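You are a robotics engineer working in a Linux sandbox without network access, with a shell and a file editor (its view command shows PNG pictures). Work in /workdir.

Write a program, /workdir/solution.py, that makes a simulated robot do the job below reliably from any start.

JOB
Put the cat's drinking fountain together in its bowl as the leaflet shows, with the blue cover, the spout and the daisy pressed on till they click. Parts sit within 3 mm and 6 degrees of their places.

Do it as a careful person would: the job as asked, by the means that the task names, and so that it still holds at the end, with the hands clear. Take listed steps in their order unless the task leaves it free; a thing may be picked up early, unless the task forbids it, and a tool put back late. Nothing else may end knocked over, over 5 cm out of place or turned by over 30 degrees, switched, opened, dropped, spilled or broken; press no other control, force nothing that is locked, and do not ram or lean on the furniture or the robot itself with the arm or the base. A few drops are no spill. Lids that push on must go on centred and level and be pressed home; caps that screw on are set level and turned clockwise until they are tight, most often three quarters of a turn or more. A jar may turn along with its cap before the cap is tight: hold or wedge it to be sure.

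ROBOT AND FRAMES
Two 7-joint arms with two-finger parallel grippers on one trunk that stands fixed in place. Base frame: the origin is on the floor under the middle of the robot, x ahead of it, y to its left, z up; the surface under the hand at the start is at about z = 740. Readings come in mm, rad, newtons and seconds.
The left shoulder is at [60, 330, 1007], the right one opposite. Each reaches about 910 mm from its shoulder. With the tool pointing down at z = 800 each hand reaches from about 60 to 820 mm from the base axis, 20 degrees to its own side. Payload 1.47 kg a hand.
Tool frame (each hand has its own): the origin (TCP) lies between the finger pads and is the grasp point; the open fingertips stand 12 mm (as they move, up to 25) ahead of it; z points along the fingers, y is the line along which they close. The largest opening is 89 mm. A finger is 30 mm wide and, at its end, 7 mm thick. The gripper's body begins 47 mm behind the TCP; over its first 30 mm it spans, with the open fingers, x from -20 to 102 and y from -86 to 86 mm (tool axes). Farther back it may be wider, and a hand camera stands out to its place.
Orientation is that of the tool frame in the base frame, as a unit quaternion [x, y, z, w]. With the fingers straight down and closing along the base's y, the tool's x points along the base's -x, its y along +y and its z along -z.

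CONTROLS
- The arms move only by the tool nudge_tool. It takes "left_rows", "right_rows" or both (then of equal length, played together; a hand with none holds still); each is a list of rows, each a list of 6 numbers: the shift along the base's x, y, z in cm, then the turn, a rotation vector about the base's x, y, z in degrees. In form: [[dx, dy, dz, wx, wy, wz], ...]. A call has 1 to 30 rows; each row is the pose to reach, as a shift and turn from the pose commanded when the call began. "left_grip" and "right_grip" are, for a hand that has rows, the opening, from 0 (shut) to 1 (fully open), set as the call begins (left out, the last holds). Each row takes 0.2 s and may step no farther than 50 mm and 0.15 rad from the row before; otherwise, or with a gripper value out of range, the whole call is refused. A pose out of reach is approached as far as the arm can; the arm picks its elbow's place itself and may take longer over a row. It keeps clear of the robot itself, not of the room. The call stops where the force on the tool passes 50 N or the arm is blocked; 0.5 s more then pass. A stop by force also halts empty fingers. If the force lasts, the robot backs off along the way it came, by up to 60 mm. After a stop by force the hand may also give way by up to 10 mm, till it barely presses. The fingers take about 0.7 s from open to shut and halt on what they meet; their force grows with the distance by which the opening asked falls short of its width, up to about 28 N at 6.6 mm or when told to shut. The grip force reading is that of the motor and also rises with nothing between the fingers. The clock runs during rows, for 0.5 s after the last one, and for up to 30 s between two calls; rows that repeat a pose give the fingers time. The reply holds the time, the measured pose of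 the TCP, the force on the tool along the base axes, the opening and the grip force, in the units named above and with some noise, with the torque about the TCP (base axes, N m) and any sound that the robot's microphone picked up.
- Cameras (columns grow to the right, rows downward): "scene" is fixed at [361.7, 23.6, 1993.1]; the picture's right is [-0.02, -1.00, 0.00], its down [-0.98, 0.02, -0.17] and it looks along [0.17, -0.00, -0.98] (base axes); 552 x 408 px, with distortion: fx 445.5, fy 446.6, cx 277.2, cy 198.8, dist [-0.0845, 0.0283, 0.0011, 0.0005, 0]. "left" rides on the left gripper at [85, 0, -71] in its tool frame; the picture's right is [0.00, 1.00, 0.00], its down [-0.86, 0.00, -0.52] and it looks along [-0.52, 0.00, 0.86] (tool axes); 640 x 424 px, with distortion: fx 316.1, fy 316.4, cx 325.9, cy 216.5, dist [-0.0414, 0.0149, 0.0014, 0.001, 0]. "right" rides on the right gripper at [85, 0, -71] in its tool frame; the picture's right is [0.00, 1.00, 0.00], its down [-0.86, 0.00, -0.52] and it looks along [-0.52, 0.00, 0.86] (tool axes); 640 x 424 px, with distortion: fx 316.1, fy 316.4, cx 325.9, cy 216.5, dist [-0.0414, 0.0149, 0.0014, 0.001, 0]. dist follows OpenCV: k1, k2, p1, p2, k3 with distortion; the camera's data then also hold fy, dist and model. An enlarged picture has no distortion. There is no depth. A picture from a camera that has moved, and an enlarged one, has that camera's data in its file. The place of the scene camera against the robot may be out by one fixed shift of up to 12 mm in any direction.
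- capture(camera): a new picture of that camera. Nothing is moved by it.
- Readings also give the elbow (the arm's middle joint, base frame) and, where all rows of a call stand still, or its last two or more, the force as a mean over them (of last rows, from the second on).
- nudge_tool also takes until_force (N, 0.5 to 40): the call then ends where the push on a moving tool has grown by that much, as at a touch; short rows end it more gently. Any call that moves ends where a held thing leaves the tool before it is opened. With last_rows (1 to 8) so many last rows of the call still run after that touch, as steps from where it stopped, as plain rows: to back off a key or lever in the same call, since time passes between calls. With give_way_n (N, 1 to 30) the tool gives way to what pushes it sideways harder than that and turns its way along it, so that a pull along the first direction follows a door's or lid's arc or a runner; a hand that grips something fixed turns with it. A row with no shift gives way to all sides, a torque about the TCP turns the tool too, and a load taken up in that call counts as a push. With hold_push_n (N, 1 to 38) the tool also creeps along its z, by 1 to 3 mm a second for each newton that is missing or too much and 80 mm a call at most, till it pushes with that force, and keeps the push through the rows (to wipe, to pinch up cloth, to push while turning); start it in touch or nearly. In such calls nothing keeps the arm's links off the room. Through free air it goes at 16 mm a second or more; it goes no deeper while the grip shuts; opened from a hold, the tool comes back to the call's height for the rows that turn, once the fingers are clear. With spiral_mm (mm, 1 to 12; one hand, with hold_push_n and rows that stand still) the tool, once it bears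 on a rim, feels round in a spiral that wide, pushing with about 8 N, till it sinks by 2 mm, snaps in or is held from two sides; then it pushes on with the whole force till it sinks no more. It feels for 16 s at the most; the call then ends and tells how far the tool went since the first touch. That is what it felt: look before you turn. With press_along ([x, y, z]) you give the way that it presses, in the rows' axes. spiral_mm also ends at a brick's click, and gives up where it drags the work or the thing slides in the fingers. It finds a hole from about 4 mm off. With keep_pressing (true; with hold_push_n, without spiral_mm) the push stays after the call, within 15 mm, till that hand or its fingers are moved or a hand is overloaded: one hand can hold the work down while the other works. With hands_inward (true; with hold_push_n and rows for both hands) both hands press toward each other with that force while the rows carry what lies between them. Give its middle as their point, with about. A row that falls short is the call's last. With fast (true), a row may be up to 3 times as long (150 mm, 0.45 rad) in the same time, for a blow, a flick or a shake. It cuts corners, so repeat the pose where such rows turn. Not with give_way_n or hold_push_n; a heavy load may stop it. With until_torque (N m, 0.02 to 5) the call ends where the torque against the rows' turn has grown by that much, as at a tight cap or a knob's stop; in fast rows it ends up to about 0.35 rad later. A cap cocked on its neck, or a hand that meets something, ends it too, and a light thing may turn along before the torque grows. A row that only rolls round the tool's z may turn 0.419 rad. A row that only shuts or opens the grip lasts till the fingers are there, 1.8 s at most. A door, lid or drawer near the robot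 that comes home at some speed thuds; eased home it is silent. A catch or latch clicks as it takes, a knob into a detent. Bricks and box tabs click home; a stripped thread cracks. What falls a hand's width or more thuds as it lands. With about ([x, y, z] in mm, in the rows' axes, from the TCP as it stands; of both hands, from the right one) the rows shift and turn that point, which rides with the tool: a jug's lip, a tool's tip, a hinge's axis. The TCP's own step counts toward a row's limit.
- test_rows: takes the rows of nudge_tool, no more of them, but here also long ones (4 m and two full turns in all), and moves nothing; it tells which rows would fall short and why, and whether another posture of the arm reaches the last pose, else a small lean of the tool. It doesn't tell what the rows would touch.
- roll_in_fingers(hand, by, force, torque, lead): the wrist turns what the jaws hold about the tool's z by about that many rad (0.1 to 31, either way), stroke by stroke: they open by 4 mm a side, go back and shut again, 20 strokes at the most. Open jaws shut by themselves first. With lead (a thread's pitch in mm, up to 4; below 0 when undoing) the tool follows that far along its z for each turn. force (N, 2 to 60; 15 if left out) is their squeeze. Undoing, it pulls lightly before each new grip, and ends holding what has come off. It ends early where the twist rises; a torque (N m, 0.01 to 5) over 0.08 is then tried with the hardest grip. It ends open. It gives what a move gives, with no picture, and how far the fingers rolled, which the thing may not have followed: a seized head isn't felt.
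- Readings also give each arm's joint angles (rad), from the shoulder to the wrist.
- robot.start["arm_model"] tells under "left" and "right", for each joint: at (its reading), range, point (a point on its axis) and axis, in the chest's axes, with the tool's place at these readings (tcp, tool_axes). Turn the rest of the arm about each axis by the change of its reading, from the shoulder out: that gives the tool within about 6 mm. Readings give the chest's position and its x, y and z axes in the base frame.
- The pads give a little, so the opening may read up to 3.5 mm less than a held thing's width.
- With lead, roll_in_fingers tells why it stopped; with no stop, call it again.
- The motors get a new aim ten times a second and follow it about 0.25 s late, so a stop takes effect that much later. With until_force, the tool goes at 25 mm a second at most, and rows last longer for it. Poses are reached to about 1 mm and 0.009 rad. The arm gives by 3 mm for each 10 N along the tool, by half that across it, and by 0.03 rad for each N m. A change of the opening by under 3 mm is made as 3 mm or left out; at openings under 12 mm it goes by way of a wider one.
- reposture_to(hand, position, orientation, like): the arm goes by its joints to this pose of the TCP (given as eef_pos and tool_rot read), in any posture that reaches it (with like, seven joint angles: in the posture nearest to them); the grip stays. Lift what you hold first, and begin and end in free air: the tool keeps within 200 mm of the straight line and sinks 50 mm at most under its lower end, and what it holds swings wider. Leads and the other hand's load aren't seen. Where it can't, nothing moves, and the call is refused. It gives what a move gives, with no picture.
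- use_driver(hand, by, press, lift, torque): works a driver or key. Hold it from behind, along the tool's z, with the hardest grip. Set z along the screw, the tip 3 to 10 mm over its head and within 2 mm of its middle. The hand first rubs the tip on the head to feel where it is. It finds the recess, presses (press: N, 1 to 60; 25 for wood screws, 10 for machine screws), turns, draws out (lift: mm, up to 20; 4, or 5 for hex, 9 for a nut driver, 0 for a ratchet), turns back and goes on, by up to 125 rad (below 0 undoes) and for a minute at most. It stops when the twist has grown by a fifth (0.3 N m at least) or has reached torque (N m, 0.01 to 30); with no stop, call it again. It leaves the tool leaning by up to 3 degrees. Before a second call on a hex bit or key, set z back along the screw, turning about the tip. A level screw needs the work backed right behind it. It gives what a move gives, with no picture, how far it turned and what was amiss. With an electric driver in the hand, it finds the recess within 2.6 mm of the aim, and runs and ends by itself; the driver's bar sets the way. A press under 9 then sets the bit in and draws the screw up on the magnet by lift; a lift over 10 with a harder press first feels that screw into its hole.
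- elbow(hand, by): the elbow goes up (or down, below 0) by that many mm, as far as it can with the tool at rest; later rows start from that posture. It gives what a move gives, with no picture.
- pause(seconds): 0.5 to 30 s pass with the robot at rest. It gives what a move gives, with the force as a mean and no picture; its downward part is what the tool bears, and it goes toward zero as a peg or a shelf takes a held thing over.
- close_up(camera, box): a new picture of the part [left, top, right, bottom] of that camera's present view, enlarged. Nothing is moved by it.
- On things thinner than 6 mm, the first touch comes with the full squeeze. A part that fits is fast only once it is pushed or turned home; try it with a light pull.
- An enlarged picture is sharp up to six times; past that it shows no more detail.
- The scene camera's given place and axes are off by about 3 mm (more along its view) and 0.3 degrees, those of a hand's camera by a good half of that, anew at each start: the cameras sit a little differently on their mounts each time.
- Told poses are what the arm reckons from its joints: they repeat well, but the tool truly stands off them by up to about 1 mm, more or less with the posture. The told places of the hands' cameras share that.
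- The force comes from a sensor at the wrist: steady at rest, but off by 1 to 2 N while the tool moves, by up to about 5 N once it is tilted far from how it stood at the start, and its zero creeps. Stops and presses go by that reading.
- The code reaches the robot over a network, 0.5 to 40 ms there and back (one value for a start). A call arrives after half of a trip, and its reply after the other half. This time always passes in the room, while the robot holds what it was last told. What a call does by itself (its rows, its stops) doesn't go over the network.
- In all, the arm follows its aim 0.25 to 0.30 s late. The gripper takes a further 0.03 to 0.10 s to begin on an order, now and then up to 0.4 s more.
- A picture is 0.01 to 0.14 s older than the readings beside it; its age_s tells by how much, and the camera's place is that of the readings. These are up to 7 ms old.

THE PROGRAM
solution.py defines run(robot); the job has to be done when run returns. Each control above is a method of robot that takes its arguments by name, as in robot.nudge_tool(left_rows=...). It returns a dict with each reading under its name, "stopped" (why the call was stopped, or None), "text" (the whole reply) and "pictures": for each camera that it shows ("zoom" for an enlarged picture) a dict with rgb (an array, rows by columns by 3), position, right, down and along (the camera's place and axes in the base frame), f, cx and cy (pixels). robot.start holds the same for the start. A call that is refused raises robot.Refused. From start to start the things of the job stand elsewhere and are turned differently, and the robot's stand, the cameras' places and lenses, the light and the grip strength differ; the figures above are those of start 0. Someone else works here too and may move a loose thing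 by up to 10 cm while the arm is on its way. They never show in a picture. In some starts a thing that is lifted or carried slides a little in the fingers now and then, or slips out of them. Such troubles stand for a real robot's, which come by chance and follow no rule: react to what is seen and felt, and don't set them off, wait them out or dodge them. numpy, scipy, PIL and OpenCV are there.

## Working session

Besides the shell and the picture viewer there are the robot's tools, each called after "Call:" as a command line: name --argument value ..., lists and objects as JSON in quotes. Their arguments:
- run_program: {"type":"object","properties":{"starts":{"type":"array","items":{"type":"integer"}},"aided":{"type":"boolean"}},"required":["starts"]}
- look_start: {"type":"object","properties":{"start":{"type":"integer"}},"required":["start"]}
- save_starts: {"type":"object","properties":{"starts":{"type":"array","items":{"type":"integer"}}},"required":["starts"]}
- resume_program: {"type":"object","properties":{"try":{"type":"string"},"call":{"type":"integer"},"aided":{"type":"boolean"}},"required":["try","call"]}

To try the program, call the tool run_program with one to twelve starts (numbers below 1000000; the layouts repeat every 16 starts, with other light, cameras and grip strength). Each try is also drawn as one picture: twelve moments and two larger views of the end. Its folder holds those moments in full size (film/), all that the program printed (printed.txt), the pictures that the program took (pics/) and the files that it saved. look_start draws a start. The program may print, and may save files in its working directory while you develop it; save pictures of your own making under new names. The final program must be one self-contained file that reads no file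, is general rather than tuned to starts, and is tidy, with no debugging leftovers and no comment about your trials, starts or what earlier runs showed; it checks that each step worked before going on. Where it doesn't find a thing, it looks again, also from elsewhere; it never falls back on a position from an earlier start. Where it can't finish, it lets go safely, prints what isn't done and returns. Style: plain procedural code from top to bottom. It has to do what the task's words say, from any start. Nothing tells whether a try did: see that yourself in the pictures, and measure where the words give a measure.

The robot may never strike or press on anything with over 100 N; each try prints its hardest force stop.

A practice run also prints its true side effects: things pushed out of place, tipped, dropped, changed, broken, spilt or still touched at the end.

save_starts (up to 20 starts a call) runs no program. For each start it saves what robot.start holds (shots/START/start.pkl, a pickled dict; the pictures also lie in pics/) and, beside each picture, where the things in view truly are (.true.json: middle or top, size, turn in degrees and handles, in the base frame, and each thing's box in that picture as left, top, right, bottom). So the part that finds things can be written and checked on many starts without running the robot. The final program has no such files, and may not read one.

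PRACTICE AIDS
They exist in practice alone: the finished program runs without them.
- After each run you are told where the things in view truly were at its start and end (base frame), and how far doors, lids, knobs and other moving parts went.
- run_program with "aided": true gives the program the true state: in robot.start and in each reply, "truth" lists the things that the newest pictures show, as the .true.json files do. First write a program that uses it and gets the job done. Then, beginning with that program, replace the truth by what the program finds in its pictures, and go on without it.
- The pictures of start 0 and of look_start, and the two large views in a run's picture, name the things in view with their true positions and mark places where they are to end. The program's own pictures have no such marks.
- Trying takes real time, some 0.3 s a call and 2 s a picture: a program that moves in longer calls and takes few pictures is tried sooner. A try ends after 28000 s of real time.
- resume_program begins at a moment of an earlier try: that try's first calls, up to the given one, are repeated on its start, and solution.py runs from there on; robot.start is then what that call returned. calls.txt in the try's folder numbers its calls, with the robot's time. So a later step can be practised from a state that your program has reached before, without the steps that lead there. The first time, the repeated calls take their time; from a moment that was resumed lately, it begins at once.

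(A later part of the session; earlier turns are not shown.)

View /tmp/a.png

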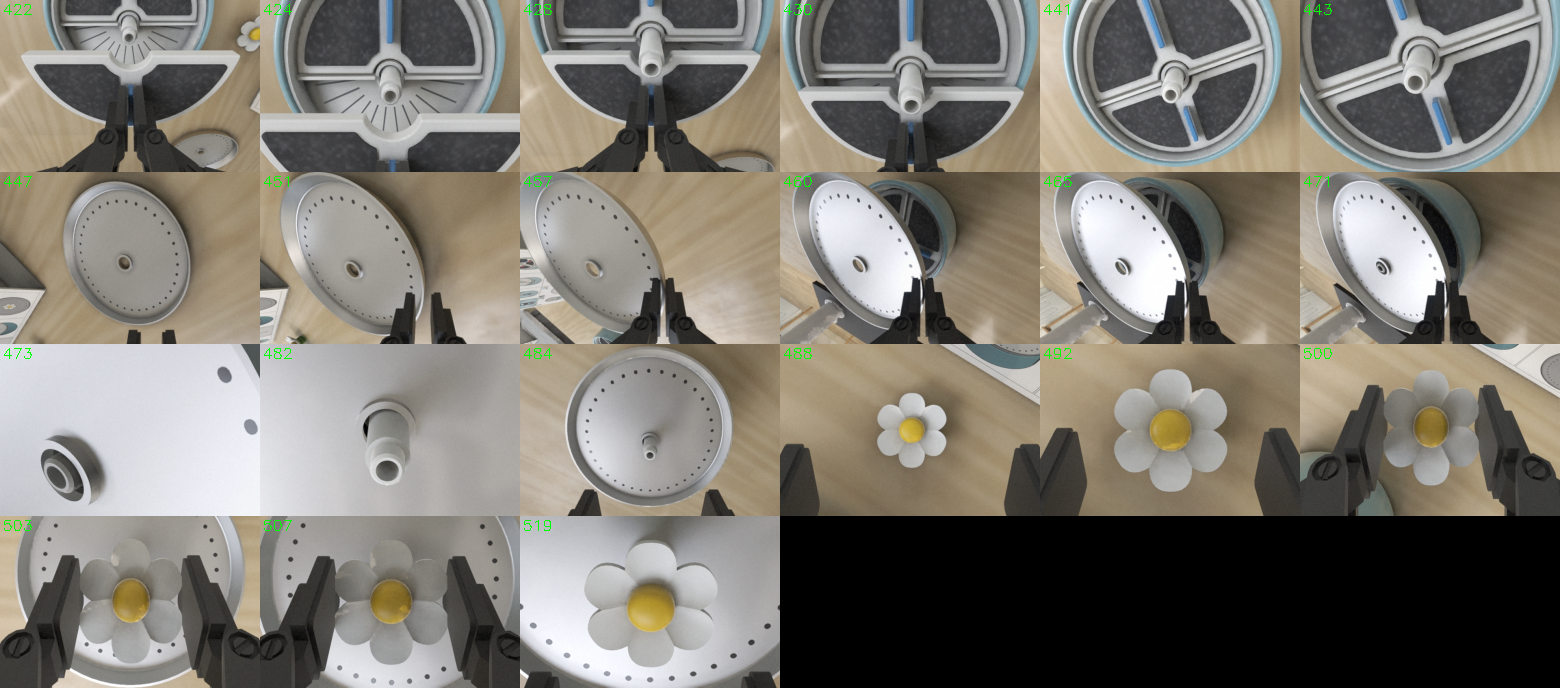

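View /tmp/b.png

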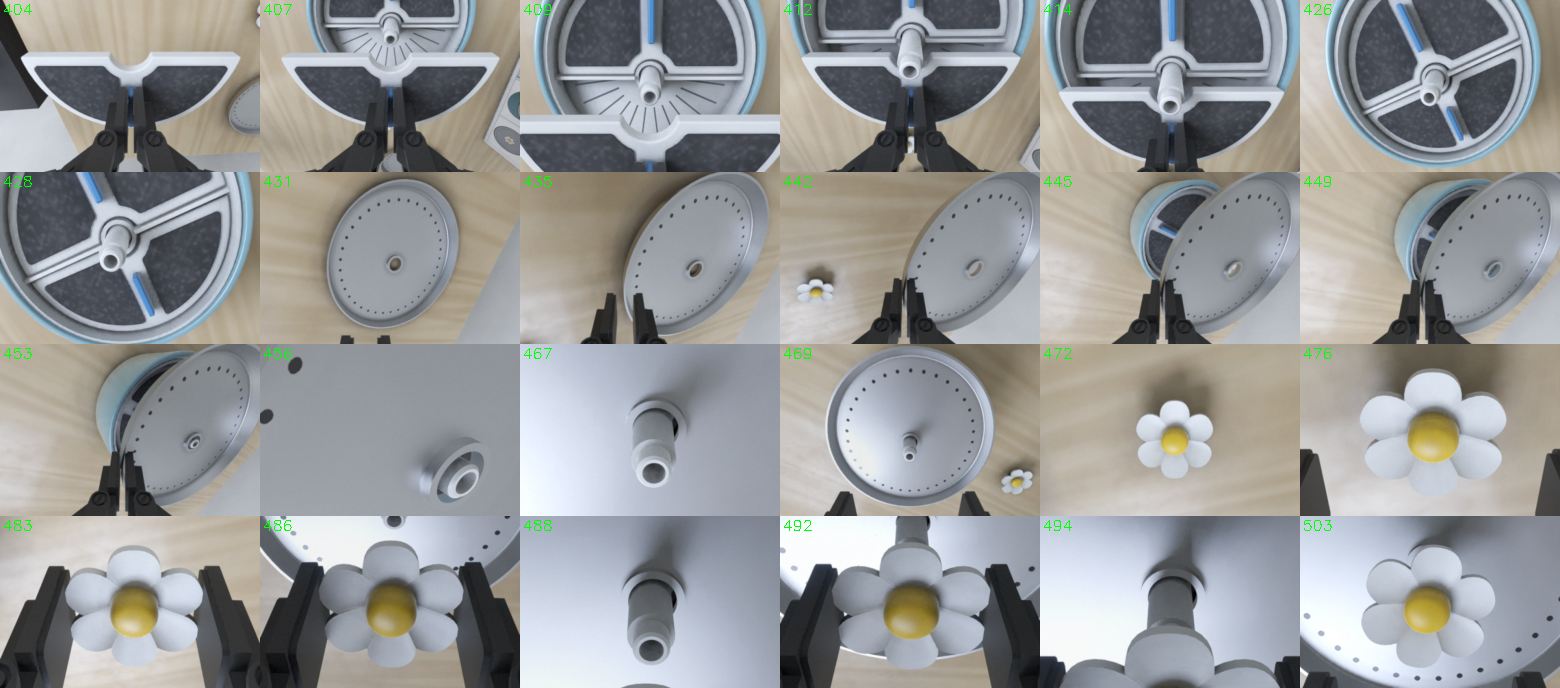

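View /tmp/c.png

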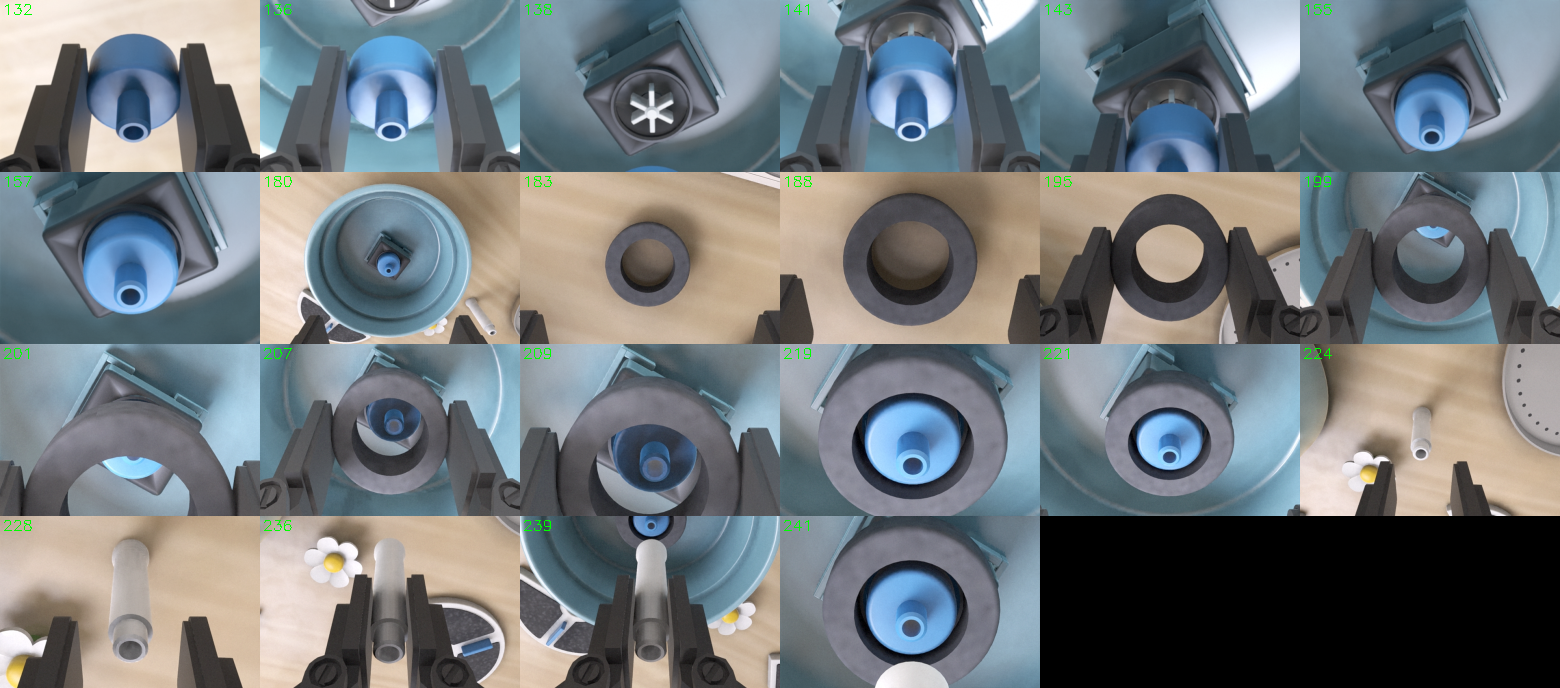

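```bash
cd /workdir && grep -nE "open\(|imread|imwrite|pickle|truth|np\.load|np\.save|__import__|exec\(|os\.|sys\.|TODO|DEBUG|debug|trial|earlier run" solution.py; echo "--- imports/prints"; grep -nE "^import|^from|print\(" solution.py; echo "--- run"; sed -n '/^def run/,$p' solution.py; cmp solution.py keep/solution_059.py && echo same
```

```text
--- imports/prints
8:import functools
9:import re
10:from types import SimpleNamespace
12:import cv2
13:import numpy as np
14:from scipy.spatial.transform import Rotation
665:def footprint(view, model, pose, step, border):
681:    points, colours = footprint(view, model, pose, 0.7 + size / 18, 5 + size / 12)
728:        hull = cv2.convexHull(np.int32(project(view, footprint(view, model, pose, 1.5, 0)[0])))
1756:        print(f"Setback: {trouble}.")
1776:        print(f"Giving up: {trouble}.")
1783:    print("Not done: " + "; ".join(undone) + "." if undone else "The fountain is together.")
--- run
def run(robot):
    job = new_job(robot)
    for hand in SIDE:
        attempt(job, get_ready, hand)
    try:
        assemble(job)
    except LookupError as trouble:
        print(f"Giving up: {trouble}.")
    if job.held:
        attempt(job, put_aside)
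    attempt(job, park)
    undone = [f"the {name} is not in place" for name in MODELS if name not in job.placed]
    if job.clicks < sum("press" in MODELS[name] for name in job.placed):
        undone.append("not every click was heard")
    print("Not done: " + "; ".join(undone) + "." if undone else "The fountain is together.")
same
```

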